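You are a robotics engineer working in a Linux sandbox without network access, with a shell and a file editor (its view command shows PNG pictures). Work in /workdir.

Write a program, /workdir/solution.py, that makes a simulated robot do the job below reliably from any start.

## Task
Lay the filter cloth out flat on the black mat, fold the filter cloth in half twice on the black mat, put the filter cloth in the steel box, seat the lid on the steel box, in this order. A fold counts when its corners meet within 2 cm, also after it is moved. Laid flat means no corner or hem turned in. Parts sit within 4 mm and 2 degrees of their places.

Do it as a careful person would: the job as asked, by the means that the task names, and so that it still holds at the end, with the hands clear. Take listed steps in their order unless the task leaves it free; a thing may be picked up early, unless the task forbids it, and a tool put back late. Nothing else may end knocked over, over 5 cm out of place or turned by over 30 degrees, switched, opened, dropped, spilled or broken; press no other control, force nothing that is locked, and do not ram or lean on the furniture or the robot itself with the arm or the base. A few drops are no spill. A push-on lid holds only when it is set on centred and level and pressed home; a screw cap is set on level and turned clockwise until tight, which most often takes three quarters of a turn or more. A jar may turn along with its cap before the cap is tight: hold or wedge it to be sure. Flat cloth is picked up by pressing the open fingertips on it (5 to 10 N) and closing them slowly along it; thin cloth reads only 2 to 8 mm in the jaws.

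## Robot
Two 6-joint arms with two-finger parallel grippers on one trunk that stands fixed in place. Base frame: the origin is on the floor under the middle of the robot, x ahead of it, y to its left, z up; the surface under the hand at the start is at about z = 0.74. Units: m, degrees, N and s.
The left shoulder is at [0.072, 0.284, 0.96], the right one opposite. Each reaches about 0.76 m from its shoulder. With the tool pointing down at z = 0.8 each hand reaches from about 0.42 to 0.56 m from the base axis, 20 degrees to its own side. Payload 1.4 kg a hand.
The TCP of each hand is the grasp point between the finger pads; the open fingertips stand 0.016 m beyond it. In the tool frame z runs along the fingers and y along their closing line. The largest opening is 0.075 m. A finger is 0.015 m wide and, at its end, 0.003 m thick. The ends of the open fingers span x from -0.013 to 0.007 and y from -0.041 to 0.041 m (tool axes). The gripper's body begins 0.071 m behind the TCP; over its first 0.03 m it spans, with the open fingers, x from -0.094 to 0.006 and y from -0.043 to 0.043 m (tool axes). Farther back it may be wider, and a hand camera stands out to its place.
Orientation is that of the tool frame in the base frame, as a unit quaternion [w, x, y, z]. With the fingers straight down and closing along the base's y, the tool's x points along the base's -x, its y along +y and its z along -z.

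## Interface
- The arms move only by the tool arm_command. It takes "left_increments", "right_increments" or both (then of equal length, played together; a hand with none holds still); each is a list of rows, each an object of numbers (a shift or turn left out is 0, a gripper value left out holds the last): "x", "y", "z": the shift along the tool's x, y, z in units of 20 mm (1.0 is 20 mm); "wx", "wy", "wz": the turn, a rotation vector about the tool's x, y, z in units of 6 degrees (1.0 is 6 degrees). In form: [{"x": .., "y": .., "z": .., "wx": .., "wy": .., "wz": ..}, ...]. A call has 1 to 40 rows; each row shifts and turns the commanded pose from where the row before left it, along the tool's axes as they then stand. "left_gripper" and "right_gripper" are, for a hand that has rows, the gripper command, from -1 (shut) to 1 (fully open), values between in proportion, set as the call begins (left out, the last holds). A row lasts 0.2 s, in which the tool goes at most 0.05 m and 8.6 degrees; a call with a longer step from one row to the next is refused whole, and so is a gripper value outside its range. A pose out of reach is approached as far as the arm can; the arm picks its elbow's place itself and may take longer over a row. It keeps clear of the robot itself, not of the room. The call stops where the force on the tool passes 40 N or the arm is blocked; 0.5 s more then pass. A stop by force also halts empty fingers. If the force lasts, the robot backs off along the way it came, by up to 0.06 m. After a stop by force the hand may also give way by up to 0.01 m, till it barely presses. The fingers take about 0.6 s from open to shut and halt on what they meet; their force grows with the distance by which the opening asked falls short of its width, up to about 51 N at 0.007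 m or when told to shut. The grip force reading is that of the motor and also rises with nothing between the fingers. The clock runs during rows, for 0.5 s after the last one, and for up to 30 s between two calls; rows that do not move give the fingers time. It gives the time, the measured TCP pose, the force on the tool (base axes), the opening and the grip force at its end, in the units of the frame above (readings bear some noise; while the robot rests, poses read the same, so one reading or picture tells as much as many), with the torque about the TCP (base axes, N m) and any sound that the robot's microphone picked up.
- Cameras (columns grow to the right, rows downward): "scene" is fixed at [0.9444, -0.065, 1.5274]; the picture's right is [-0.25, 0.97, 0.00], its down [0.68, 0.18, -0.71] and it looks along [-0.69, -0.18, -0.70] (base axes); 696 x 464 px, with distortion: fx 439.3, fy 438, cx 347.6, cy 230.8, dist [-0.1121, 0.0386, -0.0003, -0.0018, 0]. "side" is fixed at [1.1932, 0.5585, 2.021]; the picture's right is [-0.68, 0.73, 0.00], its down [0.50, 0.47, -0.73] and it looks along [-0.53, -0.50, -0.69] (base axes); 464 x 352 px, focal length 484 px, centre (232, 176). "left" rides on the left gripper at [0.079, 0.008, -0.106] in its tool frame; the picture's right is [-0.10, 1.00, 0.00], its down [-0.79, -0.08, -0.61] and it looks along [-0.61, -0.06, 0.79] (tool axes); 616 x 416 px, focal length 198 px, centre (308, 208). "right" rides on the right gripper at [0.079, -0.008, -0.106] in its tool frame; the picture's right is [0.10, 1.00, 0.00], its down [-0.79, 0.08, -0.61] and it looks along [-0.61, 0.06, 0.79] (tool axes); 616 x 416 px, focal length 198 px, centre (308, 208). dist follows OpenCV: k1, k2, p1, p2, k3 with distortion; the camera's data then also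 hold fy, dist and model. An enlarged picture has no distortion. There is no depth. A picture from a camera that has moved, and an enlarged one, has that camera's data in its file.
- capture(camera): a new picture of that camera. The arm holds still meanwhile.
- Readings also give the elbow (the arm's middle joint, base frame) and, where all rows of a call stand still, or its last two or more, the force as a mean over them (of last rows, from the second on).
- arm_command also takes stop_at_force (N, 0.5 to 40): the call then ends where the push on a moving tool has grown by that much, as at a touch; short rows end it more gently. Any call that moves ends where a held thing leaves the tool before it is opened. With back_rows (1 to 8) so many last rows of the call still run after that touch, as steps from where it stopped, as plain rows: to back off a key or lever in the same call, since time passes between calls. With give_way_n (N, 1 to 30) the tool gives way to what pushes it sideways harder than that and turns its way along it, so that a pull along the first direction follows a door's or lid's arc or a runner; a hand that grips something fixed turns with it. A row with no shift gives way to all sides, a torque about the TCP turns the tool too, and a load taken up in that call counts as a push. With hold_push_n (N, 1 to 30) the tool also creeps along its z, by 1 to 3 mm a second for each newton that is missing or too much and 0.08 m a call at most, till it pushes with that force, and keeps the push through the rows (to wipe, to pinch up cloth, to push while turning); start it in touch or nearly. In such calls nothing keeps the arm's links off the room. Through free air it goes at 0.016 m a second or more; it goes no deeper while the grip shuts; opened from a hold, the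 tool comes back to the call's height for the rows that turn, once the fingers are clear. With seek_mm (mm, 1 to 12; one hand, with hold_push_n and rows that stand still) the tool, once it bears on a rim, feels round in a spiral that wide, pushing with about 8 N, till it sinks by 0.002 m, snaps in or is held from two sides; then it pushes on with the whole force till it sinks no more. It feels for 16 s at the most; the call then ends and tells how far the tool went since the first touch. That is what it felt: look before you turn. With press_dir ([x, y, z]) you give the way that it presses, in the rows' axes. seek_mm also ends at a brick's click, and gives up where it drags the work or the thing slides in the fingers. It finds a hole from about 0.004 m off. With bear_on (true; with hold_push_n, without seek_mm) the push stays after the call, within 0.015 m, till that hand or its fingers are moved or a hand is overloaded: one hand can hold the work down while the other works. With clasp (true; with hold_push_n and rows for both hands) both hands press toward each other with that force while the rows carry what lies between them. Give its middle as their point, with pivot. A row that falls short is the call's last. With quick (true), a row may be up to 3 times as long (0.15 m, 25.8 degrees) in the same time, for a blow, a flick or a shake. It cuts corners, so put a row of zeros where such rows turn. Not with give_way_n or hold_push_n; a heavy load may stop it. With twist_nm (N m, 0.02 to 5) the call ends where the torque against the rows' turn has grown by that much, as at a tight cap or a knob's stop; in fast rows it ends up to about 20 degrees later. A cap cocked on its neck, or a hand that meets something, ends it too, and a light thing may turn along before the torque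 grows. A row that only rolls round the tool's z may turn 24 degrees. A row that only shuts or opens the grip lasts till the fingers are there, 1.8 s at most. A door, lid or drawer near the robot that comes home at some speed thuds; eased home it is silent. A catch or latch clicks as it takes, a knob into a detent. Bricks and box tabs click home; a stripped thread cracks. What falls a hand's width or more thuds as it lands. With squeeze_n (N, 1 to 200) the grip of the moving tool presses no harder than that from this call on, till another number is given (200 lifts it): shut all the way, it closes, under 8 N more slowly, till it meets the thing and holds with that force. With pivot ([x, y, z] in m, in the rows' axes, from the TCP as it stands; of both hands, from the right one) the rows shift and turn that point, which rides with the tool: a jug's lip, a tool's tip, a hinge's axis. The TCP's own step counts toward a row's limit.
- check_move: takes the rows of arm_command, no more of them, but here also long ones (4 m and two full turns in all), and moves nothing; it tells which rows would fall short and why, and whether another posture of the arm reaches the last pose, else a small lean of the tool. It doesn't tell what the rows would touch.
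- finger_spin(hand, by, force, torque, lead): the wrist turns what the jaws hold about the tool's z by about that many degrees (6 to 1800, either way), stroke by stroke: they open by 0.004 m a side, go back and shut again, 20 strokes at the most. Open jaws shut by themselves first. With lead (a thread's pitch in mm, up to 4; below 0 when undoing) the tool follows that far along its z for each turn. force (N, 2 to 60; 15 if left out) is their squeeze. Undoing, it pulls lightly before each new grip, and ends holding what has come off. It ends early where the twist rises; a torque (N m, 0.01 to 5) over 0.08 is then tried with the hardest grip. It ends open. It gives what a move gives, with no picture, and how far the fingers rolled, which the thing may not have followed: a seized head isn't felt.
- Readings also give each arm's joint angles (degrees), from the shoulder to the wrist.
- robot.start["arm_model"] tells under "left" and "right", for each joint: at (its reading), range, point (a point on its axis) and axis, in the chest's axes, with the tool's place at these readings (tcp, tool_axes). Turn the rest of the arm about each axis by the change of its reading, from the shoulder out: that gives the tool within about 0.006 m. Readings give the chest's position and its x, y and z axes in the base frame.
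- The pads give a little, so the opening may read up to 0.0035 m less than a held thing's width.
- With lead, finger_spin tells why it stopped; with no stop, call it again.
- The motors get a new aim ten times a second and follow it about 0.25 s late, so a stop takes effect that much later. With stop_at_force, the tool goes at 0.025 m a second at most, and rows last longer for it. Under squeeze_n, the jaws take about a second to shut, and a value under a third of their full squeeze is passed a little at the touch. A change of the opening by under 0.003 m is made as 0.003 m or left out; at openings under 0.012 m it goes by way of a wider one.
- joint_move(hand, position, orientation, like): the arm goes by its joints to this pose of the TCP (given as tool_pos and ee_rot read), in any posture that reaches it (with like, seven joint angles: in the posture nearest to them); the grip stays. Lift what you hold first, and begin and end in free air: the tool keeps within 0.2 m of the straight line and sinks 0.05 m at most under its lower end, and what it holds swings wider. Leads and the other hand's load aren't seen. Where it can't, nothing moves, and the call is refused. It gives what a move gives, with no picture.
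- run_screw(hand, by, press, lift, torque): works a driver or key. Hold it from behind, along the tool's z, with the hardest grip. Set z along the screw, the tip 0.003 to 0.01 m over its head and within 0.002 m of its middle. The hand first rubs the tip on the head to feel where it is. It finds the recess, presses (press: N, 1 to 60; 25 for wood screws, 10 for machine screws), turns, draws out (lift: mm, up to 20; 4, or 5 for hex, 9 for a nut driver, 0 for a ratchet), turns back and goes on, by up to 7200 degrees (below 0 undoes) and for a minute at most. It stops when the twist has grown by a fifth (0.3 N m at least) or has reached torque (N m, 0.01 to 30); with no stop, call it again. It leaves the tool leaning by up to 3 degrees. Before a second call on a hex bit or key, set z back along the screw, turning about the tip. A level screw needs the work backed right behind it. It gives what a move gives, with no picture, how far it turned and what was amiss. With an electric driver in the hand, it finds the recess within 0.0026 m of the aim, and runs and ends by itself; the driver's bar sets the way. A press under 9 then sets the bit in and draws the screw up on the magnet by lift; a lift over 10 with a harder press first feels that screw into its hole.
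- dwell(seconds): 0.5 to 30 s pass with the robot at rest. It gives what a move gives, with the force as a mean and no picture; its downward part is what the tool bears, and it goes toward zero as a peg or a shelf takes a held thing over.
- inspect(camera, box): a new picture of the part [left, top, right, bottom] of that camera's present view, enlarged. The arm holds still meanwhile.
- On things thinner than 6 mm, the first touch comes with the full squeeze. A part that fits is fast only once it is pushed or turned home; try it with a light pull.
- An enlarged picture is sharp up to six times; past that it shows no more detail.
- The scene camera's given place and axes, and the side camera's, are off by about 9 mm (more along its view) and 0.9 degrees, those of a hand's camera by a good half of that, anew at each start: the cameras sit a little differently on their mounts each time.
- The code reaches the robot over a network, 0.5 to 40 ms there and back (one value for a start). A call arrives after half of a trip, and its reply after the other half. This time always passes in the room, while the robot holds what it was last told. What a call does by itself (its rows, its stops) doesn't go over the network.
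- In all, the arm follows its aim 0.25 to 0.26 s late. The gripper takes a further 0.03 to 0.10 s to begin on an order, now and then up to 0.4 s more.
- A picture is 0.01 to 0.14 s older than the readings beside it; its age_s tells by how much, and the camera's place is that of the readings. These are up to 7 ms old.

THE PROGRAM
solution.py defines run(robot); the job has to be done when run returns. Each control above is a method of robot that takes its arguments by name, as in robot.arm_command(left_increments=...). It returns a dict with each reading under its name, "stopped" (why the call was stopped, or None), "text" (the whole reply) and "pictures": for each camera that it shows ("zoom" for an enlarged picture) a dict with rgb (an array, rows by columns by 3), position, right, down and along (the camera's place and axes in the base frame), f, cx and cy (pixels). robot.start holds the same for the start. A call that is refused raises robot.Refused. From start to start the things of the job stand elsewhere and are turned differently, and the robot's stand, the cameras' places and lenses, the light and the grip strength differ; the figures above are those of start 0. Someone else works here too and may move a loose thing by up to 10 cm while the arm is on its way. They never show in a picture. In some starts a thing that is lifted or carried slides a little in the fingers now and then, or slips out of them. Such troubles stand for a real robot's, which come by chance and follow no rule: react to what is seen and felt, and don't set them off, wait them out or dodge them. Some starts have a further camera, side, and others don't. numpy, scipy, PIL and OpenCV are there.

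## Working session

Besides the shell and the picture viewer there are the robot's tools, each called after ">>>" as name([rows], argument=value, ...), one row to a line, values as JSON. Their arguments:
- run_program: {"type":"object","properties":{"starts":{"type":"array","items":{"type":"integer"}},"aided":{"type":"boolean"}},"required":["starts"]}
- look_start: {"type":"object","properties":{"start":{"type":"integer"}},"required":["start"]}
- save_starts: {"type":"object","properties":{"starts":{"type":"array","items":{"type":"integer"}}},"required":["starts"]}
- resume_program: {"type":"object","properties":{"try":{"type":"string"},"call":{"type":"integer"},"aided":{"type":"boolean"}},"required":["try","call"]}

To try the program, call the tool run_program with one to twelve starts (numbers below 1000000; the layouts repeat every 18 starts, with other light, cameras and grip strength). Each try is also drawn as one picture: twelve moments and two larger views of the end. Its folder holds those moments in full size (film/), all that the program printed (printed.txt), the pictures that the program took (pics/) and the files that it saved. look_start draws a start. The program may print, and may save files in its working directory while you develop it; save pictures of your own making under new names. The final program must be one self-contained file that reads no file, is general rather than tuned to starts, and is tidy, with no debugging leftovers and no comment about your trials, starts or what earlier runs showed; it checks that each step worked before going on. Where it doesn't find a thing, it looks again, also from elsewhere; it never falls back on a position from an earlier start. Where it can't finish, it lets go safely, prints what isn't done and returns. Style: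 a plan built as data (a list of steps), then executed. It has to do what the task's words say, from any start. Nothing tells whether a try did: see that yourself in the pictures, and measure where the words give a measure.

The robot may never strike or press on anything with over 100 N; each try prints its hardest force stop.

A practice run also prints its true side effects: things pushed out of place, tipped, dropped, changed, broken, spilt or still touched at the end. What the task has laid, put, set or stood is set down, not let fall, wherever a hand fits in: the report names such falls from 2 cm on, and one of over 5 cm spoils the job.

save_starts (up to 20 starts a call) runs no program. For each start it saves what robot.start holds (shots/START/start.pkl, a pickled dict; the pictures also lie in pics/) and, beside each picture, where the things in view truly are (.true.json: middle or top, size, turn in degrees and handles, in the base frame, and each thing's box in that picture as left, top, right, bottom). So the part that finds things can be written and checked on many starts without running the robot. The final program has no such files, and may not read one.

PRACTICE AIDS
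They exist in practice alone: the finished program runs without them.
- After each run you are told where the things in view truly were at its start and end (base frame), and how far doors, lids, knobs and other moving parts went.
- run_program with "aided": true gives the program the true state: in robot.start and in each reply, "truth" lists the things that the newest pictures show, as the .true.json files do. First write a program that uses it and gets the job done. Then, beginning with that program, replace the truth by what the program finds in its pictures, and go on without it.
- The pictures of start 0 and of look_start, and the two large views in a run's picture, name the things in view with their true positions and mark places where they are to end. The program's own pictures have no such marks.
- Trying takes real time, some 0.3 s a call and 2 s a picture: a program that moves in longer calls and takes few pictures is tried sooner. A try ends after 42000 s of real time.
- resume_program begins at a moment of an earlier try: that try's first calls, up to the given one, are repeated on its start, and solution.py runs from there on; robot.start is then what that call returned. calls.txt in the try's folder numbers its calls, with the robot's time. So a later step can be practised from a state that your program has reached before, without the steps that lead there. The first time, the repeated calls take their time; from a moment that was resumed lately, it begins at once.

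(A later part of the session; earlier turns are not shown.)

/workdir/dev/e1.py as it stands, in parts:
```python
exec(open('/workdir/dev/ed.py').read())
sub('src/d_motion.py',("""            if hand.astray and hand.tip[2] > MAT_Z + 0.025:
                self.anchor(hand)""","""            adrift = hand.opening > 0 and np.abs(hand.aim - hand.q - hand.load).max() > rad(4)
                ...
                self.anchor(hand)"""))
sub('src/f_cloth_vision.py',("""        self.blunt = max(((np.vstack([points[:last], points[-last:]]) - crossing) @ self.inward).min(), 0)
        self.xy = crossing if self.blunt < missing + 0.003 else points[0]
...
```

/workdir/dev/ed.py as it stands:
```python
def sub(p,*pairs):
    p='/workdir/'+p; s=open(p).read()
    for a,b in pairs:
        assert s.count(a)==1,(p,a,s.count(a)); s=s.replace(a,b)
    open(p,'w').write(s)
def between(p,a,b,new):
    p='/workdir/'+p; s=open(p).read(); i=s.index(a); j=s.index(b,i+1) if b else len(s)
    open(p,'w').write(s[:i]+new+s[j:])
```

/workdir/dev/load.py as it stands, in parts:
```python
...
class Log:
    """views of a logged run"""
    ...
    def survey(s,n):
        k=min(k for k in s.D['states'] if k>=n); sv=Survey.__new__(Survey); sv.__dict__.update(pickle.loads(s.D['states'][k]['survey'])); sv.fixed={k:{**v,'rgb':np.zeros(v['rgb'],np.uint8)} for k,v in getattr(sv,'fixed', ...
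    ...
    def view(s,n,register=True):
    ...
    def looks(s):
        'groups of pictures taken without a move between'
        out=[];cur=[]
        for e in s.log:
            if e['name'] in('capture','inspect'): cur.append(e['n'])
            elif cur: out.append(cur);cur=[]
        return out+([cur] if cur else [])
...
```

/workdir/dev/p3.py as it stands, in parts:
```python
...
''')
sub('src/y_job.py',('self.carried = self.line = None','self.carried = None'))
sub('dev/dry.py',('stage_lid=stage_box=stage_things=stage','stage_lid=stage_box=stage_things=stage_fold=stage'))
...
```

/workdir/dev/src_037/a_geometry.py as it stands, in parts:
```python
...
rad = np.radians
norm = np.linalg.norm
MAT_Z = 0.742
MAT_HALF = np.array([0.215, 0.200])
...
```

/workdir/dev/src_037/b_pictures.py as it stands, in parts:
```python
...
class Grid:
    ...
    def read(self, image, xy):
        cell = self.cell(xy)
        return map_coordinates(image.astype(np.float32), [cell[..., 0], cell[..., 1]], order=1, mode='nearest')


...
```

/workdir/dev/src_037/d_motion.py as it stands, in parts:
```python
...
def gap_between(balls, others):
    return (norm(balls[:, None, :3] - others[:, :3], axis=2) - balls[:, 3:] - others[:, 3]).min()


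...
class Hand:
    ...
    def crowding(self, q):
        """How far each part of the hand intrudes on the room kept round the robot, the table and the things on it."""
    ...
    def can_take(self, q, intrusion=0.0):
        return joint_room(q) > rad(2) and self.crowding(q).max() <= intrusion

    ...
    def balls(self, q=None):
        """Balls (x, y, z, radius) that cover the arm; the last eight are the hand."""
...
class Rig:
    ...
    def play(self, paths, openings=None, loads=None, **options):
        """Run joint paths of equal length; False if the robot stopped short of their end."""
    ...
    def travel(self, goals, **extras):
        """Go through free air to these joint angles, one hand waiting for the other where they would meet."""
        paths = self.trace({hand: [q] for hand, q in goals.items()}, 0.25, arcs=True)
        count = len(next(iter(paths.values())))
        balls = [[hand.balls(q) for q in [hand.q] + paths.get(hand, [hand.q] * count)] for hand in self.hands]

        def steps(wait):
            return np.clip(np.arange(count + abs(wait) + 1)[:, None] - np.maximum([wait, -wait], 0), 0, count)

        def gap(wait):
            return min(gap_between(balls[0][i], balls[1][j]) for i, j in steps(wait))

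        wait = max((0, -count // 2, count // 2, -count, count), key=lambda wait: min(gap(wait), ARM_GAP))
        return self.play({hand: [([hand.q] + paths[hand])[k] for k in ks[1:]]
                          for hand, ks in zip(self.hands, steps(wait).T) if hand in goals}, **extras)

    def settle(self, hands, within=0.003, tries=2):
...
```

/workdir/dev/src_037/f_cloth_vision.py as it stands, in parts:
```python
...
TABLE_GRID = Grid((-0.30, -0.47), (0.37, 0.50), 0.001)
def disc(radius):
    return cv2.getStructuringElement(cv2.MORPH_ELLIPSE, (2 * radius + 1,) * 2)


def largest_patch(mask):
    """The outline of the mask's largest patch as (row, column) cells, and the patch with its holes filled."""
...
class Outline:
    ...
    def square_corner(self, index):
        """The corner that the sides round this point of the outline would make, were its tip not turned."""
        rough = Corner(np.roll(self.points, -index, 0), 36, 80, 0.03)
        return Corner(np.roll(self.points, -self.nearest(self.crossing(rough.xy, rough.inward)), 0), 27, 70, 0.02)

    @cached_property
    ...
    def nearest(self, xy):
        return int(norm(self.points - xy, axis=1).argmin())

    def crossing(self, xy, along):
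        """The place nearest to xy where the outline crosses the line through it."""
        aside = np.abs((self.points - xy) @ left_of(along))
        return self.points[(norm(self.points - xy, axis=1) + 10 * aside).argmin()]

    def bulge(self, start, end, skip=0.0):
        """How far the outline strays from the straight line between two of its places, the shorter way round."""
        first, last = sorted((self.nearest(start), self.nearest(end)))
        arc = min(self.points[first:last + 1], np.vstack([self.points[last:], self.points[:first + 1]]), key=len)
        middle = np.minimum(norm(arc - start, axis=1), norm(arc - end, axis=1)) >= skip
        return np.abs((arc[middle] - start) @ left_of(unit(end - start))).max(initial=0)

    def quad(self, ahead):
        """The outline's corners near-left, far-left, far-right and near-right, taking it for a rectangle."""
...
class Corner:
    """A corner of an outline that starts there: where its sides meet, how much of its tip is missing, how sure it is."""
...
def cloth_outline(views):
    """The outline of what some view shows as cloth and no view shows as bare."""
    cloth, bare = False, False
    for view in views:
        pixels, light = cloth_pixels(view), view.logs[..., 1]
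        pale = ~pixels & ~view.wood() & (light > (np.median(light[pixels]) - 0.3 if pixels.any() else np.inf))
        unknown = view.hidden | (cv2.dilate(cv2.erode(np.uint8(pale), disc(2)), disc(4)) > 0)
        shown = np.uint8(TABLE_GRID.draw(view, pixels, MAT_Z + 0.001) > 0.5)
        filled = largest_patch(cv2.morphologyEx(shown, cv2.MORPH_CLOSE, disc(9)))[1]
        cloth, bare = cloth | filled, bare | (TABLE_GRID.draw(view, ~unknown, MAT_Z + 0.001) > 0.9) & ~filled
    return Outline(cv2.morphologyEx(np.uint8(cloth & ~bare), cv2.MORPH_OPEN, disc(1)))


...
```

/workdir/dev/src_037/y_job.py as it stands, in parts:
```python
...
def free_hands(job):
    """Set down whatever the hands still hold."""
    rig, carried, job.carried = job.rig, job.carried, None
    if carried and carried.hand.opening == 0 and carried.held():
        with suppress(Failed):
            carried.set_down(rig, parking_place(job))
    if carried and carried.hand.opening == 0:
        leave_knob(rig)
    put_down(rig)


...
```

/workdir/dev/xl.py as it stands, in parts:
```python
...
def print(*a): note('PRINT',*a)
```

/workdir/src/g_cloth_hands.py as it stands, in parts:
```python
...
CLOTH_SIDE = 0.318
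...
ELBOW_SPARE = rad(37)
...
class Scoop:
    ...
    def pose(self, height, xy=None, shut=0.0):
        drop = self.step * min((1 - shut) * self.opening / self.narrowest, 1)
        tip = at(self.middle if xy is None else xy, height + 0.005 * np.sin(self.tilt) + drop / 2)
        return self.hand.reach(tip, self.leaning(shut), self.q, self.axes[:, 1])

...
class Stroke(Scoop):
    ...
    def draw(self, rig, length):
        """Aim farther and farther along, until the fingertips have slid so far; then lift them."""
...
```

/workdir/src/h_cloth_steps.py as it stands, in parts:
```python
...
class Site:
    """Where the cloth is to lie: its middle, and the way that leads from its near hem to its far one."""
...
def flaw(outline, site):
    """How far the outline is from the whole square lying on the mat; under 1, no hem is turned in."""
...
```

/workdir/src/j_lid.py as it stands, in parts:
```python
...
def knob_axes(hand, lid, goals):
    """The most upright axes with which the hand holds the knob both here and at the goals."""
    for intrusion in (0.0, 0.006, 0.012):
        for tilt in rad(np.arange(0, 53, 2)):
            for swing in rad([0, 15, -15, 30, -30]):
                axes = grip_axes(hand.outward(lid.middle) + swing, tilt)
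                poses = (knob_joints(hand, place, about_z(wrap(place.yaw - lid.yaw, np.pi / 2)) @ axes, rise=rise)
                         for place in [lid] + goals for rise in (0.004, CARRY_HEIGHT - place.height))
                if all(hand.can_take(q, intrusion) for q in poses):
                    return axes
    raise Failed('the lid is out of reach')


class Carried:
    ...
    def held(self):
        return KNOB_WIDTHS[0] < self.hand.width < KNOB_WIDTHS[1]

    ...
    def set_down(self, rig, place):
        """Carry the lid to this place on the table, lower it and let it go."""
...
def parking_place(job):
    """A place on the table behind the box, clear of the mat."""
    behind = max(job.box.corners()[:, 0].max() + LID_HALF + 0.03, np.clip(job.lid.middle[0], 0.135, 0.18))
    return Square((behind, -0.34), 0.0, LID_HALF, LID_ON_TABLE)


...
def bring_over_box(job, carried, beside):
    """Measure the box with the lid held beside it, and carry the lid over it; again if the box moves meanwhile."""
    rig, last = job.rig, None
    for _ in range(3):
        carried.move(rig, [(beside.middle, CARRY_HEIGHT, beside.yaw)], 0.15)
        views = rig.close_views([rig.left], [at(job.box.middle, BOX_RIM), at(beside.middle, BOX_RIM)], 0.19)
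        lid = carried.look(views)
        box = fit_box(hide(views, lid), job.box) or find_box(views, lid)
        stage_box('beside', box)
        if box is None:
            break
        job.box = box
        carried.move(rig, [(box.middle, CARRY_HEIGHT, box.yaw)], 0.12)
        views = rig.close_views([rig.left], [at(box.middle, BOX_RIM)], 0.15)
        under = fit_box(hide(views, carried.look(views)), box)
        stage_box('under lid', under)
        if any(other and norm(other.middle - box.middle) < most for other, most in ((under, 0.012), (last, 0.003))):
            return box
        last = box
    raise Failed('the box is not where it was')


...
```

View /workdir/dev/t.png

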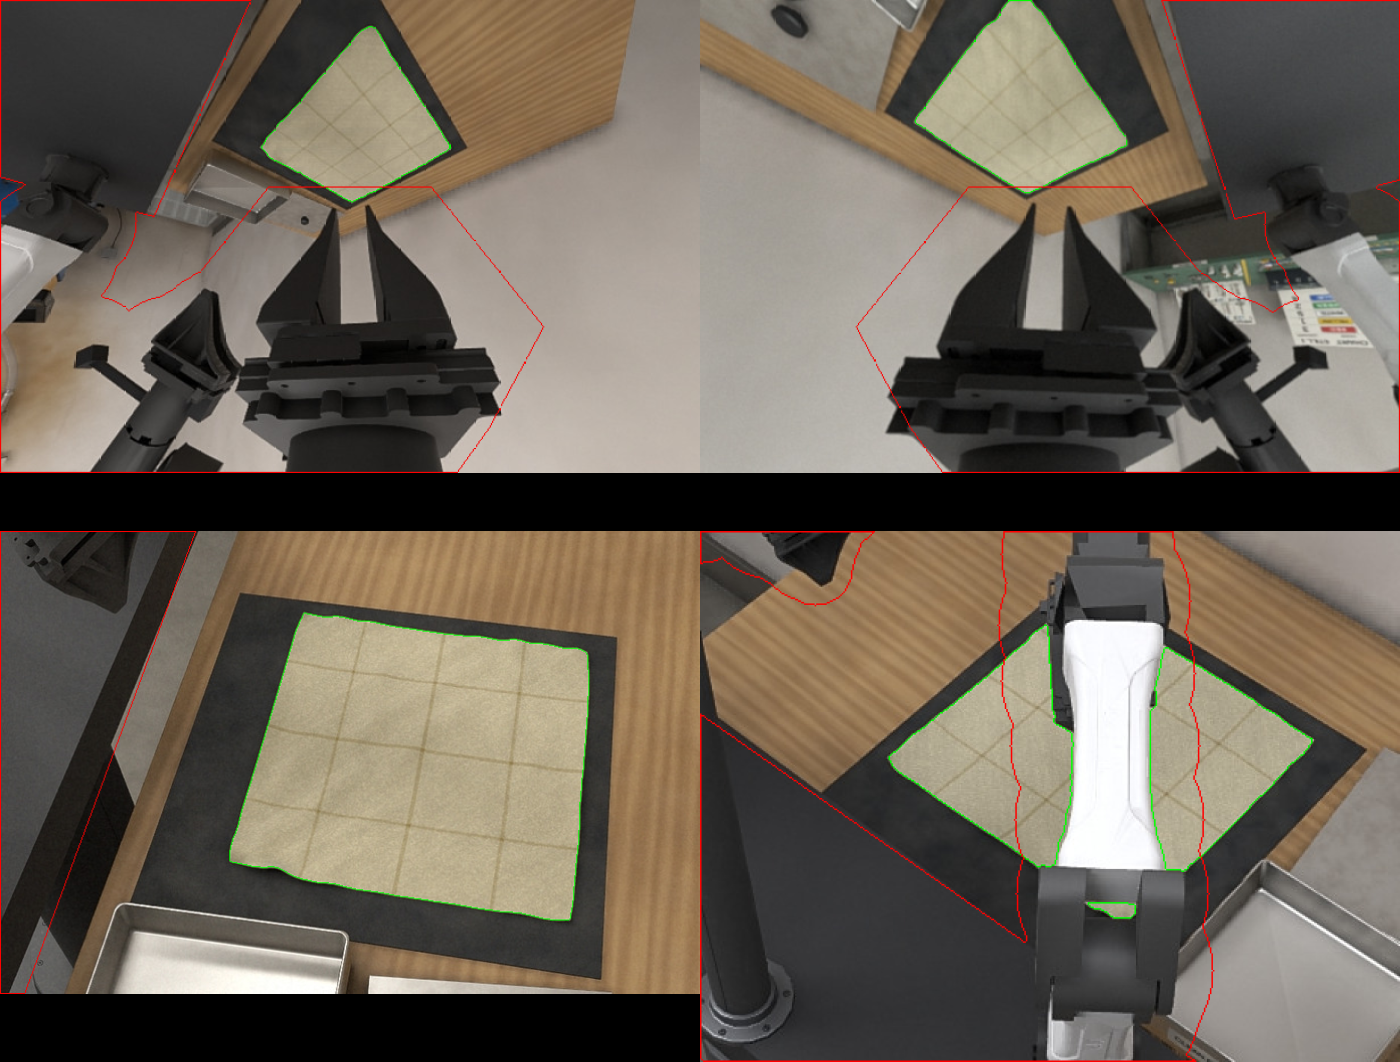

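```bash
cd /workdir && python3 - <<'E'
import sys; sys.path.insert(0,'dev')
from ed import *
sub('src/f_cloth_vision.py',
('''        shown = np.uint8(TABLE_GRID.draw(view, pixels, MAT_Z + 0.001) > 0.5)
        filled = largest_patch(cv2.morphologyEx(shown, cv2.MORPH_CLOSE, disc(9)))[1]
        cloth, bare = cloth | filled, bare | (TABLE_GRID.draw(view, ~unknown, MAT_Z + 0.001) > 0.9) & ~filled
''','''        shown = cv2.morphologyEx(np.uint8(TABLE_GRID.draw(view, pixels, MAT_Z + 0.001) > 0.5), cv2.MORPH_CLOSE, disc(9))
        filled, known = largest_patch(shown)[1], TABLE_GRID.draw(view, ~unknown, MAT_Z + 0.001) > 0.9
        cloth, bare = cloth | filled, bare | known & ~filled & (shown == 0)
'''))
E
cat > dev/an92.py <<'E'
exec(open('/workdir/dev/load.py').read())
G=Log(sys.argv[1])
for n in range(int(sys.argv[2]),int(sys.argv[3])+1):
    e=G.by[n]; r=e['reply']
    if e['name'] in('capture','inspect'): continue
    rig=G.rig(n)
    print(n,e['name'],{k:(len(v) if isinstance(v,list) else v) for k,v in e['args'].items()},'t',r['time_s'],(r.get('stopped') or '')[:60])
    for h in rig.hands:
        if h.name+'_increments' in e['args']: print('    ',h.name,'tip',(h.tip-[0,0,MAT_Z]).round(3),'q',np.degrees(h.q).round(),'F',r[h.name+'_wrist_force'],'w',h.width,'crowd %.3f'%h.crowding(h.q).max(),'gap %.3f'%gap_between(rig.left.balls(),rig.right.balls()))
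    if r.get('stopped'): print(r['text'][:700])
E
python3 dev/an92.py 037_start101 33 45; grep -n '!!' -B3 runs/037_start100/notes.txt | cut -c1-200
```

```text
33 arm_command {'right_increments': 8} t 32.1 
     right tip [ 0.141 -0.233  0.008] q [ 6. 69. 44. 56. -2.  1.] F [8.4, 0.7, 5.7] w 0.0649 crowd 0.000 gap 0.357
34 arm_command {'right_increments': 3} t 33.3 
     right tip [ 0.155 -0.236  0.013] q [ 6. 68. 45. 53. -2.  1.] F [6.4, 1.4, -2.0] w 0.0651 crowd 0.000 gap 0.357
35 arm_command {'right_increments': 2} t 34.2 
     right tip [ 0.163 -0.232  0.022] q [ 6. 68. 42. 54. -2.  0.] F [-10.0, -1.4, 0.3] w 0.0651 crowd 0.000 gap 0.356
36 arm_command {'right_gripper': -1.0, 'squeeze_n': 200, 'right_increments': 4} t 36.0 
     right tip [ 0.16  -0.232  0.021] q [ 6. 69. 41. 55. -2.  0.] F [-0.1, -1.5, 1.6] w 0.0309 crowd 0.000 gap 0.357
37 arm_command {'right_increments': 2} t 37.0 
     right tip [ 0.163 -0.231  0.032] q [ 6. 68. 41. 56. -2.  0.] F [-8.8, -0.8, -4.2] w 0.0309 crowd 0.000 gap 0.355
38 arm_command {'right_increments': 6} t 38.8 
     right tip [ 0.167 -0.231  0.087] q [ 6. 67. 30. 67. -2. -0.] F [-23.8, -2.7, -8.4] w 0.0309 crowd 0.000 gap 0.354
39 arm_command {'right_increments': 12} t 39.9 stopped in row 3 (right hand): the force on the tool passed 
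     right tip [ 0.144 -0.235  0.043] q [ 6. 70. 34. 66. -2. -0.] F [-1.2, -1.6, -2.5] w 0.0309 crowd 0.000 gap 0.359
time_s: 39.9
left_tool_pos: [0.1978, 0.125, 1.0785]
left_ee_rot: [0.277, 0.417, 0.852, -0.155]
left_wrist_force: [-0.2, 0.2, -0.5]
left_torque: [0.02, -0.01, -0.03]
left_grip_width: 0.075
left_finger_force: 0.0
left_joint angles: [49.4, -30.4, 0.0, 108.5, 65.0, 86.5, -1.5]
left_elbow: [-0.014, 0.386, 1.1881]
right_tool_pos: [0.5767, -0.249, 0.8035]
right_ee_rot: [0.088, -0.047, 0.995, -0.01]
right_wrist_force: [-1.2, -1.6, -2.5]
right_torque: [0.15, -0.07, -0.08]
right_grip_width: 0.0309
right_finger_force: 56.3
right_joint angles: [6.1, 70.4, 0.0, 33.5, 66.1, 91.7, 0.5]
right_elbow: [0.327, -0.2708, 1.0479]
right joints allow a turn about the tool's z of: [120.0, -120.0]
chest position: [-0
40 arm_command {'right_increments': 13} t 43.0 stopped in row 10 (right hand): the force on the tool passed
     right tip [ 0.136 -0.328  0.046] q [-5. 70. 33. 68. -2.  1.] F [6.5, -1.1, -6.3] w 0.0309 crowd 0.000 gap 0.386
time_s: 43.0
left_tool_pos: [0.1982, 0.1254, 1.0783]
left_ee_rot: [0.277, 0.416, 0.852, -0.154]
left_wrist_force: [-0.3, 0.3, 0.4]
left_torque: [0.02, 0.0, -0.02]
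left_grip_width: 0.075
left_finger_force: 0.1
left_joint angles: [49.4, -30.4, 0.0, 108.5, 65.0, 86.5, -1.5]
left_elbow: [-0.014, 0.386, 1.1881]
right_tool_pos: [0.5699, -0.3484, 0.8065]
right_ee_rot: [0.072, 0.037, 0.997, -0.021]
right_wrist_force: [6.5, -1.1, -6.3]
right_torque: [0.0, -0.01, -0.01]
right_grip_width: 0.0309
right_finger_force: 56.1
right_joint angles: [-4.7, 70.4, 0.0, 32.9, 68.4, 92.0, -0.6]
right_elbow: [0.3281, -0.3219, 1.049]
right joints allow a turn about the tool's z of: [120.0, -120.0]
chest position: [0.0
41 arm_command {'right_increments': 2} t 43.9 
     right tip [ 0.141 -0.329  0.059] q [-5. 68. 35. 67. -2.  1.] F [13.6, -1.7, -3.5] w 0.0309 crowd 0.000 gap 0.385
42 arm_command {'right_gripper': 0.6000000000000001, 'right_increments': 3} t 45.2 
     right tip [ 0.143 -0.329  0.072] q [-5. 66. 36. 67. -2.  1.] F [11.2, -1.3, -0.4] w 0.0598 crowd 0.000 gap 0.384
43 joint_move {'hand': 'right', 'position': 3, 'orientation': 4, 'like': 7} t 46.0 
44 arm_command {'right_increments': 5} t 47.7 
     right tip [ 0.16  -0.331  0.132] q [-5. 60. 32. 69. -2.  0.] F [-23.4, 1.1, -9.6] w 0.0598 crowd 0.000 gap 0.380
45 joint_move {'hand': 'right', 'position': 3, 'orientation': 4, 'like': 7} t 48.6 stopped (right hand): the force on the tool passed its limit
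time_s: 48.6
left_tool_pos: [0.1982, 0.1254, 1.0783]
left_ee_rot: [0.277, 0.416, 0.852, -0.154]
left_wrist_force: [0.0, 0.3, -0.1]
left_torque: [0.0, -0.02, -0.01]
left_grip_width: 0.075
left_finger_force: 0.1
left_joint angles: [49.4, -30.4, 0.0, 108.5, 65.0, 86.5, -1.5]
left_elbow: [-0.014, 0.386, 1.1881]
right_tool_pos: [0.5767, -0.349, 0.8694]
right_ee_rot: [0.117, 0.039, 0.992, -0.022]
right_wrist_force: [11.1, -1.6, 1.4]
right_torque: [0.05, 0.07, 0.02]
right_grip_width: 0.0598
right_finger_force: 0.0
right_joint angles: [-4.8, 63.1, 0.0, 33.0, 70.4, 92.0, -0.6]
right_elbow: [0.315, -0.3209, 1.079]
chest position: [0.0, -0.0, 0.9598]
chest axes: [[1.0, 0.0, 0.0], [0.0, 1.0, 0.0], [0.0,
23-[84 106s]  miss [-1, 1] [-4, 1]
24-[84 106s] press l [117.  26.] in -173 face -83 tilt 24 z3 off -1,1 F8 step 1.3 | press r [-162. -112.] in 47 face -43 tilt 0 z-2 off -4,1 F8 step 1.3 |
25-[88 109s]   swept w10 lag 7 z4.6 w19 lag 3 z-1.2
26:[89 111s] !! stopped in row 4 (left hand): the held thing left the tool; the commanded pose is now the measured one
--
89-[224 253s] shape [162, 330] fill 1.027
90-[224 253s] #### fold the cloth in half again 1
91-[224 253s] fold plan 2.646 [-144, 106] [-150, -47]
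92:[225 259s] !! stopped in row 15 (right hand): the arm was blocked; the commanded pose is now the measured one
--
96-[234 264s] shape [162, 330] fill 1.027
97-[234 264s] #### fold the cloth in half again 2
98-[234 264s] fold plan 2.647 [-144, 106] [-150, -48]
99:[235 270s] !! stopped in row 15 (right hand): the arm was blocked; the commanded pose is now the measured one
--
126-[307 350s] press r [-179.  -58.] in 37 face -53 tilt 0 z-0 off -1,1 F6 step 7.0 |
127-[310 355s]   swept w31 lag 4 z8.0
128-[313 356s]    held Scoop r sw0 op58 st7.0 ld12 sl0.85 | w31 z15 pinch 48 tool [[-18, -2, 0], [-5, -1, -23], [4, -1, -27], [-10, -27, 2]]
129:[314 357s] !! right hand out of reach, approached as far as the arm can: row 2 (row 2: the arm would meet the robot's body; short by 0.004 m and
```

```bash
cd /workdir && python3 dev/an92.py 037_start100 225 225 | cut -c1-200; python3 - <<'E'
exec(open('/workdir/dev/load.py').read())
G=Log('037_start100'); e=G.by[225]; print(e['reply']['text'][-900:])
rig=G.rig(225); A,B=rig.left.balls(),rig.right.balls()
D=norm(A[:,None,:3]-B[:,:3],axis=2)-A[:,3:]-B[:,3]; 
for k in np.argsort(D,axis=None)[:5]: i,j=np.unravel_index(k,D.shape); print(i,j,D[i,j].round(3))
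for h in rig.hands: print(h.pose()[0],h.pose()[1].round(2))
E
sed -n 99,112p runs/037_start100/notes.txt | cut -c1-220
```

```text
225 arm_command {'left_gripper': 0.06666666666666665, 'right_gripper': 0.06666666666666665, 'left_increments': 15, 'right_increments': 15} t 259.1 stopped in row 15 (right hand): the arm was blocked; 
     left tip [0.171 0.085 0.096] q [-16.  67.  31.  60. -16. -28.] F [-2.9, 1.2, -0.6] w 0.0401 crowd 0.000 gap 0.043
     right tip [ 0.167 -0.037  0.098] q [24. 71. 29. 51. 14. 14.] F [3.4, 0.9, 0.8] w 0.0405 crowd 0.000 gap 0.043
time_s: 259.1
left_tool_pos: [0.5995, 0.1235, 0.8514]
left_ee_rot: [0.202, 0.384, 0.894, -0.115]
left_wrist_force: [-2.9, 1.2, -0.6]
left_torque: [-0.02, -0.01, 0.03]
left_grip_width: 0.0401
left_finger_force: 0.0
left_joint angles: [15.5, 66.9, 0.0, 31.3, 59.9, 74.1, -27.9]
left_elbow: [0.313, 0.23, 1.064]
right_tool_pos: [0.5937, -0.0228, 0.8394]
right_ee_rot: [0.241, -0.345, 0.896, 0.144]
right_wrist_force: [3.4, 0.9, 0.8]
right_torque: [0.02, -0.03, -0.03]
right_grip_width: 0.0405
right_finger_force: 0.1
right_joint angles: [24.5, 70.7, 0.0, 28.5, 51.3, 75.6, -13.8]
right_elbow: [0.3049, -0.188, 1.0471]
left joints allow a turn about the tool's z of: [90.0, -150.0]
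right joints allow a t
t_ee_rot: [0.202, 0.384, 0.894, -0.115]
left_wrist_force: [-2.9, 1.2, -0.6]
left_torque: [-0.02, -0.01, 0.03]
left_grip_width: 0.0401
left_finger_force: 0.0
left_joint angles: [15.5, 66.9, 0.0, 31.3, 59.9, 74.1, -27.9]
left_elbow: [0.313, 0.23, 1.064]
right_tool_pos: [0.5937, -0.0228, 0.8394]
right_ee_rot: [0.241, -0.345, 0.896, 0.144]
right_wrist_force: [3.4, 0.9, 0.8]
right_torque: [0.02, -0.03, -0.03]
right_grip_width: 0.0405
right_finger_force: 0.1
right_joint angles: [24.5, 70.7, 0.0, 28.5, 51.3, 75.6, -13.8]
right_elbow: [0.3049, -0.188, 1.0471]
left joints allow a turn about the tool's z of: [90.0, -150.0]
right joints allow a turn about the tool's z of: [130.0, -100.0]
chest position: [-0.0002, 0.0, 0.9599]
chest axes: [[1.0, 0.0, 0.0], [0.0, 1.0, 0.0], [0.0, 0.0, 1.0]]
stops so far: 1
stopped in row 15 (right hand): the arm was blocked; the commanded pose is now the measured one
15 15 0.043
16 15 0.071
15 16 0.073
14 15 0.075
15 19 0.076
[0.171 0.085 0.838] [[-0.63  0.71  0.3 ]
 [ 0.61  0.7  -0.37]
 [-0.47 -0.05 -0.88]]
[ 0.167 -0.037  0.84 ] [[-0.6  -0.69  0.41]
 [-0.53  0.72  0.45]
 [-0.6   0.05 -0.8 ]]
[235 270s] !! stopped in row 15 (right hand): the arm was blocked; the commanded pose is now the measured one
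[235 270s] PRINT fold the cloth in half again: the corners cannot be taken
[244 275s] == area 0.0519 open 0.500 top 0.751 [[171, -56, 1], [-154, -53, 2], [-158, -50, 1], [167, -60, 1]] D [5, 6, 321, 325, 325, 329]
[244 275s] shape [161, 330] fill 2.054
[244 275s] shape [161, 330] fill 1.027
[244 275s] #### fold the cloth in half again 3
[244 275s] fold plan 2.830 [-143, 106] [-150, -47]
[252 287s]  miss [3, -8] [6, 16]
[255 292s]  miss [2, -1] [-2, 1]
[255 292s] press l [173. 103.] in -135 face -45 tilt 28 z1 off 2,-1 F8 step 2.4 | press r [172. -56.] in 133 face 43 tilt 36 z2 off -2,1 F10 step 2.4 |
[259 296s]   swept w24 lag 1 z2.1 w31 lag 7 z2.9
[263 297s]    held Scoop l sw0 op40 st2.4 ld8 sl0.85 | w24 z11 pinch 33 tool [[-53, -82, 39], [-48, -95, 47]]
[264 297s]    held Scoop r sw0 op40 st2.4 ld8 sl0.85 | w31 z7 pinch 37 tool [[-5, -2, -7], [10, -2, -9]]
[266 301s]    LEFT pic266 share 0.00 missed False tool [[-8, 1, -6], [8, 1, -8]] z [75, 63]
```

```bash
cd /workdir && python3 - <<'E'
import sys; sys.path.insert(0,'dev')
from ed import *
sub('src/j_lid.py',
 ("    for intrusion in (0.0, 0.006, 0.012):\n","    for elbow, intrusion in ((ELBOW_SPARE + rad(5), 0.0), (ELBOW_SPARE, 0.0), (0.0, 0.0), (0.0, 0.006), (0.0, 0.012)):\n"),
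 ("if all(hand.can_take(q, intrusion) for q in poses):","if all(q[2] > elbow and hand.can_take(q, intrusion) for q in poses):"))
sub('src/y_job.py',
 ('''    if carried and carried.hand.opening == 0 and carried.held():
        with suppress(Failed):
            carried.set_down(rig, parking_place(job))
''','''    for _ in range(3):
        if carried and carried.hand.opening == 0 and carried.held():
            with suppress(Failed):
                carried.set_down(rig, parking_place(job))
'''))
sub('src/d_motion.py',
 ('''        return self.play({hand: [([hand.q] + paths[hand])[k] for k in ks[1:]]
                          for hand, ks in zip(self.hands, steps(wait).T) if hand in goals}, **extras)
''','''        went = self.play({hand: [([hand.q] + paths[hand])[k] for k in ks[1:]]
                          for hand, ks in zip(self.hands, steps(wait).T) if hand in goals}, **extras)
        return went or all(norm(hand.tip - hand.pose(q)[0]) < 0.035 for hand, q in goals.items())
'''))
sub('src/f_cloth_vision.py',
 ('''        rough = Corner(np.roll(self.points, -index, 0), 36, 80, 0.03)
        return Corner(np.roll(self.points, -self.nearest(self.crossing(rough.xy, rough.inward)), 0), 27, 70, 0.02)
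''','''        def fitted(wider, missing):
            rough = Corner(np.roll(self.points, -index, 0), 36 + 2 * wider, 80 + 2 * wider, 1.5 * missing)
            start = self.nearest(self.crossing(rough.xy, rough.inward))
            return Corner(np.roll(self.points, -start, 0), 27 + wider, 70 + wider, missing)

        corner = fitted(0, 0.02)
        if corner.doubt < 6 or len(self.points) < 900:
            return corner
        return min(corner, fitted(22, 0.04), key=lambda corner: corner.doubt)
'''))
E
cat > dev/an93.py <<'E'
exec(open('/workdir/dev/load.py').read())
def note(*a): print('   ',*[(x*1e3).round().astype(int).tolist() if isinstance(x,np.ndarray) else x for x in a])
site=Site((0,0),0.)
for a in sys.argv[1:]:
    run,ns=a.split(':'); G=Log(run)
    for n in map(int,ns.split(',')):
        L=next(l for l in G.looks() if l[0]<=n<=l[-1]); caps=[k for k in L[:2]]; ins=[k for k in L if G.by[k]['name']=='inspect']
        nf=len(G.survey(n).fixed); V=[G.view(k) for k in caps+ins[nf:2*nf]]; o=cloth_outline(V)
        print(run,n,'flaw %.2f'%flaw(o,site),[ (c.xy*1e3).round().tolist()+[round(c.doubt,1)] for c in o.quad(site.ahead)])
E
python3 dev/an93.py 037_start91:108,136,164,193,221,306,334,363 037_start101:259,291
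```

```text
    quad sides [322, 302, 329, 317] bulge [7, 4, 9, 5] blunt [11, 0, 16, 4] angle [93, 100, 97, 86]
037_start91 108 flaw 1.02 [[-141.0, 193.0, np.float64(2.2)], [181.0, 213.0, np.float64(2.9)], [201.0, -88.0, np.float64(5.3)], [-126.0, -124.0, np.float64(6.5)]]
    quad sides [315, 321, 323, 324] bulge [6, 2, 21, 31] blunt [1, 4, 3, 37] angle [88, 93, 90, 89]
037_start91 136 flaw 2.61 [[-123.0, 189.0, np.float64(2.6)], [190.0, 153.0, np.float64(2.3)], [164.0, -168.0, np.float64(2.4)], [-157.0, -133.0, np.float64(4.3)]]
    quad sides [325, 314, 318, 317] bulge [4, 3, 15, 3] blunt [11, 0, 20, 11] angle [89, 97, 94, 88]
037_start91 164 flaw 1.23 [[-128.0, 197.0, np.float64(2.3)], [197.0, 188.0, np.float64(2.9)], [182.0, -126.0, np.float64(4.9)], [-135.0, -120.0, np.float64(2.9)]]
    quad sides [325, 321, 320, 325] bulge [3, 1, 27, 28] blunt [2, 5, 4, 35] angle [94, 90, 91, 87]
037_start91 193 flaw 2.29 [[-117.0, 169.0, np.float64(2.5)], [208.0, 159.0, np.float64(2.3)], [194.0, -162.0, np.float64(2.2)], [-125.0, -156.0, np.float64(4.3)]]
    quad sides [325, 317, 315, 313] bulge [5, 11, 6, 3] blunt [13, 0, 24, 0] angle [91, 95, 93, 94]
037_start91 221 flaw 0.96 [[-132.0, 190.0, np.float64(2.3)], [192.0, 199.0, np.float64(2.6)], [191.0, -118.0, np.float64(5.3)], [-124.0, -123.0, np.float64(4.9)]]
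    quad sides [322, 322, 321, 320] bulge [3, 2, 23, 25] blunt [3, 4, 2, 33] angle [85, 90, 90, 90]
037_start91 306 flaw 2.08 [[-120.0, 181.0, np.float64(2.8)], [201.0, 155.0, np.float64(2.3)], [177.0, -167.0, np.float64(2.3)], [-143.0, -138.0, np.float64(4.4)]]
    quad sides [321, 312, 324, 316] bulge [4, 2, 15, 2] blunt [11, 0, 21, 11] angle [94, 97, 95, 89]
037_start91 334 flaw 1.27 [[-129.0, 189.0, np.float64(2.3)], [192.0, 195.0, np.float64(2.5)], [192.0, -118.0, np.float64(6.3)], [-131.0, -127.0, np.float64(2.3)]]
    quad sides [325, 323, 325, 326] bulge [3, 2, 29, 27] blunt [7, 3, 4, 39] angle [85, 92, 88, 88]
037_start91 363 flaw 2.45 [[-125.0, 172.0, np.float64(2.8)], [200.0, 158.0, np.float64(2.5)], [191.0, -165.0, np.float64(3.1)], [-134.0, -154.0, np.float64(4.3)]]
    quad sides [318, 321, 321, 311] bulge [2, 4, 8, 10] blunt [10, 2, 3, 0] angle [84, 95, 90, 103]
037_start101 259 flaw 0.82 [[-127.0, 177.0, np.float64(2.4)], [188.0, 140.0, np.float64(2.6)], [161.0, -180.0, np.float64(2.4)], [-157.0, -133.0, np.float64(5.9)]]
    quad sides [321, 319, 318, 319] bulge [2, 2, 7, 5] blunt [6, 3, 1, 0] angle [86, 94, 92, 100]
037_start101 291 flaw 0.57 [[-134.0, 178.0, np.float64(2.6)], [187.0, 170.0, np.float64(2.5)], [186.0, -149.0, np.float64(3.1)], [-131.0, -141.0, np.float64(6.1)]]
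```

```bash
cd /workdir && python3 - <<'E'
import sys; sys.path.insert(0,'dev')
from ed import *
between('src/h_cloth_steps.py','    quad = outline.quad(site.ahead)\n    sides = [(a.xy','\n\ndef missing_tip','''    quad = outline.quad(site.ahead)
    sides = [(a.xy, b.xy, 0.028 + 1.3 * max(a.blunt, b.blunt)) for a, b in zip(quad, quad[1:] + quad[:1])]
    note('quad', 'sides', np.array([norm(a - b) for a, b, _ in sides]), 'bulge', np.array([outline.bulge(*side) for side in sides]), 'blunt', np.array([c.blunt for c in quad]), 'angle', [round(np.degrees(c.angle)) for c in quad])
    return max([(1 - outline.area / CLOTH_SIDE ** 2) / 0.04]
               + [max(c.blunt / 0.042, (np.abs(c.xy) - MAT_HALF).max() / 0.015) for c in quad]
               + [max((CLOTH_SIDE - norm(a - b)) / 0.016, outline.bulge(a, b, skip) / 0.012) for a, b, skip in sides])
''')
E
python3 dev/an93.py 037_start91:108,136,164,193,221,306,334,363 037_start101:259,291 | cut -c1-110; cat dev/dry.py; cat dev/build.py; cat dev/xs.py | head -8
```

```text
    quad sides [322, 302, 329, 317] bulge [7, 4, 9, 5] blunt [11, 0, 16, 4] angle [93, 100, 97, 86]
037_start91 108 flaw 1.02 [[-141.0, 193.0, np.float64(2.2)], [181.0, 213.0, np.float64(2.9)], [201.0, -88.0, n
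    quad sides [315, 321, 323, 324] bulge [6, 2, 3, 2] blunt [1, 4, 3, 37] angle [88, 93, 90, 89]
037_start91 136 flaw 0.87 [[-123.0, 189.0, np.float64(2.6)], [190.0, 153.0, np.float64(2.3)], [164.0, -168.0, 
    quad sides [325, 314, 318, 317] bulge [2, 3, 6, 3] blunt [11, 0, 20, 11] angle [89, 97, 94, 88]
037_start91 164 flaw 0.50 [[-128.0, 197.0, np.float64(2.3)], [197.0, 188.0, np.float64(2.9)], [182.0, -126.0, 
    quad sides [325, 321, 320, 325] bulge [3, 1, 8, 5] blunt [2, 5, 4, 35] angle [94, 90, 91, 87]
037_start91 193 flaw 0.84 [[-117.0, 169.0, np.float64(2.5)], [208.0, 159.0, np.float64(2.3)], [194.0, -162.0, 
    quad sides [325, 317, 315, 313] bulge [5, 4, 4, 3] blunt [13, 0, 24, 0] angle [91, 95, 93, 94]
037_start91 221 flaw 0.58 [[-132.0, 190.0, np.float64(2.3)], [192.0, 199.0, np.float64(2.6)], [191.0, -118.0, 
    quad sides [322, 322, 321, 320] bulge [3, 2, 3, 4] blunt [3, 4, 2, 33] angle [85, 90, 90, 90]
037_start91 306 flaw 0.78 [[-120.0, 181.0, np.float64(2.8)], [201.0, 155.0, np.float64(2.3)], [177.0, -167.0, 
    quad sides [321, 312, 324, 316] bulge [4, 2, 6, 2] blunt [11, 0, 21, 11] angle [94, 97, 95, 89]
037_start91 334 flaw 0.50 [[-129.0, 189.0, np.float64(2.3)], [192.0, 195.0, np.float64(2.5)], [192.0, -118.0, 
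    quad sides [325, 323, 325, 326] bulge [2, 2, 6, 3] blunt [7, 3, 4, 39] angle [85, 92, 88, 88]
037_start91 363 flaw 0.93 [[-125.0, 172.0, np.float64(2.8)], [200.0, 158.0, np.float64(2.5)], [191.0, -165.0, 
    quad sides [318, 321, 321, 311] bulge [2, 4, 8, 10] blunt [10, 2, 3, 0] angle [84, 95, 90, 103]
037_start101 259 flaw 0.82 [[-127.0, 177.0, np.float64(2.4)], [188.0, 140.0, np.float64(2.6)], [161.0, -180.0,
    quad sides [321, 319, 318, 319] bulge [2, 2, 7, 5] blunt [6, 3, 1, 0] angle [86, 94, 92, 100]
037_start101 291 flaw 0.57 [[-134.0, 178.0, np.float64(2.6)], [187.0, 170.0, np.float64(2.5)], [186.0, -149.0,
# dry.py layout.. : kinematic dry run of the cloth steps with scripted outlines
exec(open('/workdir/dev/load.py').read())
VERB='-v' in sys.argv
def note(*a):
    if VERB or a[0] in('  limp','fold plan','box plan','knob tilt','folded'): print('   ',*a)
def stage(*a): pass
stage_lid=stage_box=stage_things=stage_fold=stage_scoop=stage_snap=stage
def stage_drag(): return .012
def stage_limpness(job): return job.limpness
exec([l for l in open('/workdir/dev/xl.py') if l.startswith('VARIANT')][0])
_hl=open('/workdir/src/h_cloth_steps.py').read().replace('if norm(left.tip - right.tip) < span + 0.018:','if norm(left.tip - right.tip) > 0.29:'); exec(compile(_hl,'h','exec'))
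def left_behind(*a): return False
def stage_target(b,s): return b.middle
class Kin:
    Refused=RuntimeError
    def __init__(s,start):
        s.start=start; s.t=0; s.least=.008; s.q={h:rad(np.array(start[h+'_joint angles'])[[0,1,3,4,5,6]]-[0,0,0,0,90,0])*JOINT_SIGNS[h] for h in HANDS}; s.c={h:q.copy() for h,q in s.q.items()}; s.w=dict.fromkeys(HANDS,.075); s.rig=None; s.worst={}
    def reply(s):
        r=dict(stopped=None,text='',time_s=s.t)
        for h in HANDS:
            r[h+'_joint angles']=np.insert(np.degrees(s.q[h]*JOINT_SIGNS[h])+[0,0,0,0,90,0],2,0); r[h+'_grip_width']=s.w[h]; r[h+'_wrist_force']=np.zeros(3)
        return r
    def arm_command(s,**k):
        n=len(k.get('left_increments') or k['right_increments']); assert 0<n<=40; s.t+=.2*n+.5
        import inspect; who='/'.join([f.function for f in inspect.stack(0) if f.function not in('arm_command','command','play','line','<module>')][:2])
        for i in range(n):
            for h in HANDS:
                if h+'_increments' in k:
                    row=k[h+'_increments'][i]; tcp,A=chain(s.c[h])[3:]; d=.02*np.array([row[a] for a in 'xyz']); w=rad(6)*np.array([row[a] for a in('wx','wy','wz')]); assert norm(d)<=.05 and norm(w)<=rad(8.6)
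                    s.c[h]=solve_chain(tcp+A@d,A@turn(w)); st=stiction(s.q[h]); s.q[h]=np.clip(s.q[h],s.c[h]-st,s.c[h]+st)
            if min(x.pose(s.q[x.name])[0][2] for x in s.rig.hands)<MAT_Z-.004: continue
            B=[x.balls(s.q[x.name]) for x in s.rig.hands]
            for key,v in [('arms',gap_between(*B))]+[('crowd'+x.name[0],-x.crowding(s.q[x.name]).max()) for x in s.rig.hands]+[(nm,min(t.gaps(b).min() for b in B)) for nm,t in s.rig.obstacles.items()]: s.worst[key]=min(s.worst.get(key,(9,'')),(v,who+(f' {[int(s.rig.obstacles[key].gaps(b).argmin()) for b in B]}' if key in s.rig.obstacles else f' {s.rig.hands[key[-1]=="r"].crowding(s.q[HANDS[key[-1]=="r"]]).argmax()}' if key[0]=='c' else '')+f' {np.degrees(s.q[HANDS[key!="crowdl"]]).round()}'))
        for h in HANDS:
            if h+'_gripper' in k: s.w[h]=max((k[h+'_gripper']+1)/2*.075,s.least)
        return s.reply()
    def dwell(s,seconds): s.t+=seconds; return s.reply()
    def report(s,tag): print(f'  {tag} t={s.t:.0f}',{k:(round(float(v)*1e3),w) for k,(v,w) in s.worst.items() if v<(-.004 if k[0]=='c' else .03 if k=='arms' else .012)}); s.worst={}
def poly(P):
    m=np.zeros(TABLE_GRID.xy.shape[:2],np.uint8); cv2.fillPoly(m,[np.int32(TABLE_GRID.cell(np.array(P))[:,::-1]*16)],1,shift=4); return Outline(m)
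NOW=[None]
def cloth_outline(v): return NOW[0]
Rig.look=Rig.zoom=Rig.glance=lambda s,*a:None
def printed_line(views,xy,*a): return xy
Rig.fixed_views=lambda s,*a:[]
def make(n):
    st=pickle.load(open(f'/workdir/shots/{n}/start.pkl','rb')); T={t['name']:t for t in json.load(open(f'/workdir/shots/{n}/pics/000_scene.true.json'))['things']}; m=T['black mat']
    sv=Survey(st,np.array(m['top'][:2]),rad(m['yaw']+90)); r=Kin(st); rig=r.rig=Rig(r,sv)
    sq=lambda t,*a:Square((np.array(t['centre'])-m['top'])@about_z(rad(m['yaw']+90)),rad(t['yaw']-m['yaw']),*a)
    rig.obstacles.update(box=sq(T['steel box'],.103,.048),lid=sq(T['steel lid'],.105,.008),knob=sq(T['steel lid'],.014,.035))
    return r,rig
def rect(site,a,b,c,d): return poly([site.xy(a,c),site.xy(b,c),site.xy(b,d),site.xy(a,d)])
Rig.close_views=lambda s,*a:[]
def fit_lid(v,l): return l
def fit_box(v,b): return b
def hide(v,l): return v
def rim_shows(*a): return False
Rig.look=Rig.zoom=Rig.glance=lambda s,*a:None
def _look(s,focus):
    s.rig.travel({hand: watch_pose(hand, focus) for hand in s.rig.hands}); s.cloth=NOW[0]; s.track([])
Job.look=_look
if __name__=='__main__':
  for n in [int(a) for a in sys.argv[1:] if a[0]!='-']:
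    r,rig=make(n); job=Job(rig); site=job.site; h=.159; print(n,site.middle); t0=time.time(); job.box,job.lid=rig.obstacles['box'],rig.obstacles['lid']
    def go(f,o,tag,focus=MAT_FOCUS):
        if o is not None: job.cloth=NOW[0]=o
        try: f(job)
        except Failed as e: print('  FAILED',e)
        free_hands(job); job.look(focus); r.report(tag)
    job.look(MAT_FOCUS); r.report('start')
    if not lid_aside(job):
        r.least=.031; go(park_lid,None,'park'); job.lid=parking_place(job); job.look(MAT_FOCUS); r.least=.008; print('  aside',lid_aside(job))
    if '-s' in sys.argv:
      go(spread_cloth,poly([(-.07,.26),(-.2,.37),(-.08,.45),(.02,.36)]),'trail')
      job.misses=3; go(spread_cloth,poly(job.box.middle+np.array([(-.07,.07),(-.07,-.07),(.07,-.07),(.07,.07)])),'anywhere')
      for tag,o in (('tri',poly([(-.13,.28),(-.13,-.15),(.09,.07)])),('sq',rect(site,-h,h,-h,h))): go(spread_cloth,o,tag)
    if '-m' in sys.argv:
      for a,b in ((-1,1),(1,1),(1,-1),(-1,-1)):
        r.least=.0022; job.shovelled=False; P=[site.xy(h*x,h*y) for x,y in ((-1,1),(1,1),(1,-1),(-1,-1))]; k=((-1,1),(1,1),(1,-1),(-1,-1)).index((a,b)); P=P[k:]+P[:k]
        go(lambda job:straighten_tip(job,job.cloth.quad(site.ahead)[k]),poly([P[0]+.02*unit(P[1]-P[0])]+P[1:]+[P[0]+.02*unit(P[3]-P[0])]),f'mend{k}'); r.least=.008
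    job.limpness=1 if '-L' in sys.argv else -1 if '-R' in sys.argv else 0
    go(fold_once,rect(site,-h,h,-h,h),'fold1'); c=folding_place(job)-[CLOTH_SIDE/2,0]
    go(fold_again,poly(c+np.array([(0,-.081),(.324,-.081),(.324,.081),(0,.081)])),'fold2')
    go(box_cloth,poly(c+np.array([(0,-.081),(.16,-.081),(.16,.081),(0,.081)])),'box',STEEL_FOCUS)
    if '-l' in sys.argv:
      r.least=.031; go(seat_lid,None,'lid',STEEL_FOCUS); job.lid=Square(job.box.middle,job.box.yaw,LID_HALF,LID_ON_BOX); job.look(STEEL_FOCUS); print('  seated',seated(job)); r.report('check'); go(seat_lid,None,'relid',STEEL_FOCUS)
    print('  cpu',round(time.time()-t0))
# build.py exp.py [run_dir call]...  -> dev solution ; build.py final -> final solution
import sys,glob,pickle,base64,zlib
src=''.join(open(f).read() for f in sorted(glob.glob('/workdir/src/[a-y]_*.py')))
if sys.argv[1]=='final':
    out=''.join(l for l in (src+open('/workdir/src/z_run.py').read()).splitlines(True) if not l.lstrip().startswith(('note(','stage(','stage_')))
else:
    res=None
    if len(sys.argv)>2:
        R=[]
        for run,n in zip(sys.argv[2::2],map(int,sys.argv[3::2])):
            D=pickle.load(open(f'/workdir/runs/{run}/log.pkl','rb'))
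            st={k:v for k,v in D['start'].items() if k not in('pictures','text')}; T={t['name']:t for t in st.get('truth') or []}
            for e in D['log']:
                if e['n']<=n: st.update({k:v for k,v in e['reply'].items() if k not in('pictures','text')}); T.update({t['name']:t for t in e['reply'].get('truth') or []})
            st['truth']=list(T.values())
            if 'mat' not in st: st['mat']=next((t for t in D['start'].get('truth',[]) if t['name']=='black mat'),None)
            R.append((n,D['states'][n],st))
        res=base64.b64encode(zlib.compress(pickle.dumps(R))).decode()
    out=src+open('/workdir/dev/harness.py').read()+f'RESUME={res!r}\n'+open('/workdir/dev/xl.py').read()+open('/workdir/dev/xc.py').read()+open('/workdir/dev/xs.py').read()+open(sys.argv[1]).read()
compile(out,'s','exec');open('/workdir/solution.py','w').write(out)
REC=[]; RNG=[np.random.default_rng(0)]
def stage_fold(tag,scoops):
    rig=SPY[0].rig; snap(rig,tag,np.mean([s.hand.tip for s in scoops],0)*[1,1,0]+[0,0,MAT_Z+.03],.2,[s.hand for s in scoops])
def vary(s,**k):
    for a,v in k.items(): setattr(s,a,v[RNG[0].integers(len(v))] if isinstance(v,tuple) else v)
    s.aim_at(s.xy); return s
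def stage_scoop(tag,scoops):
    spy=SPY[0]
```

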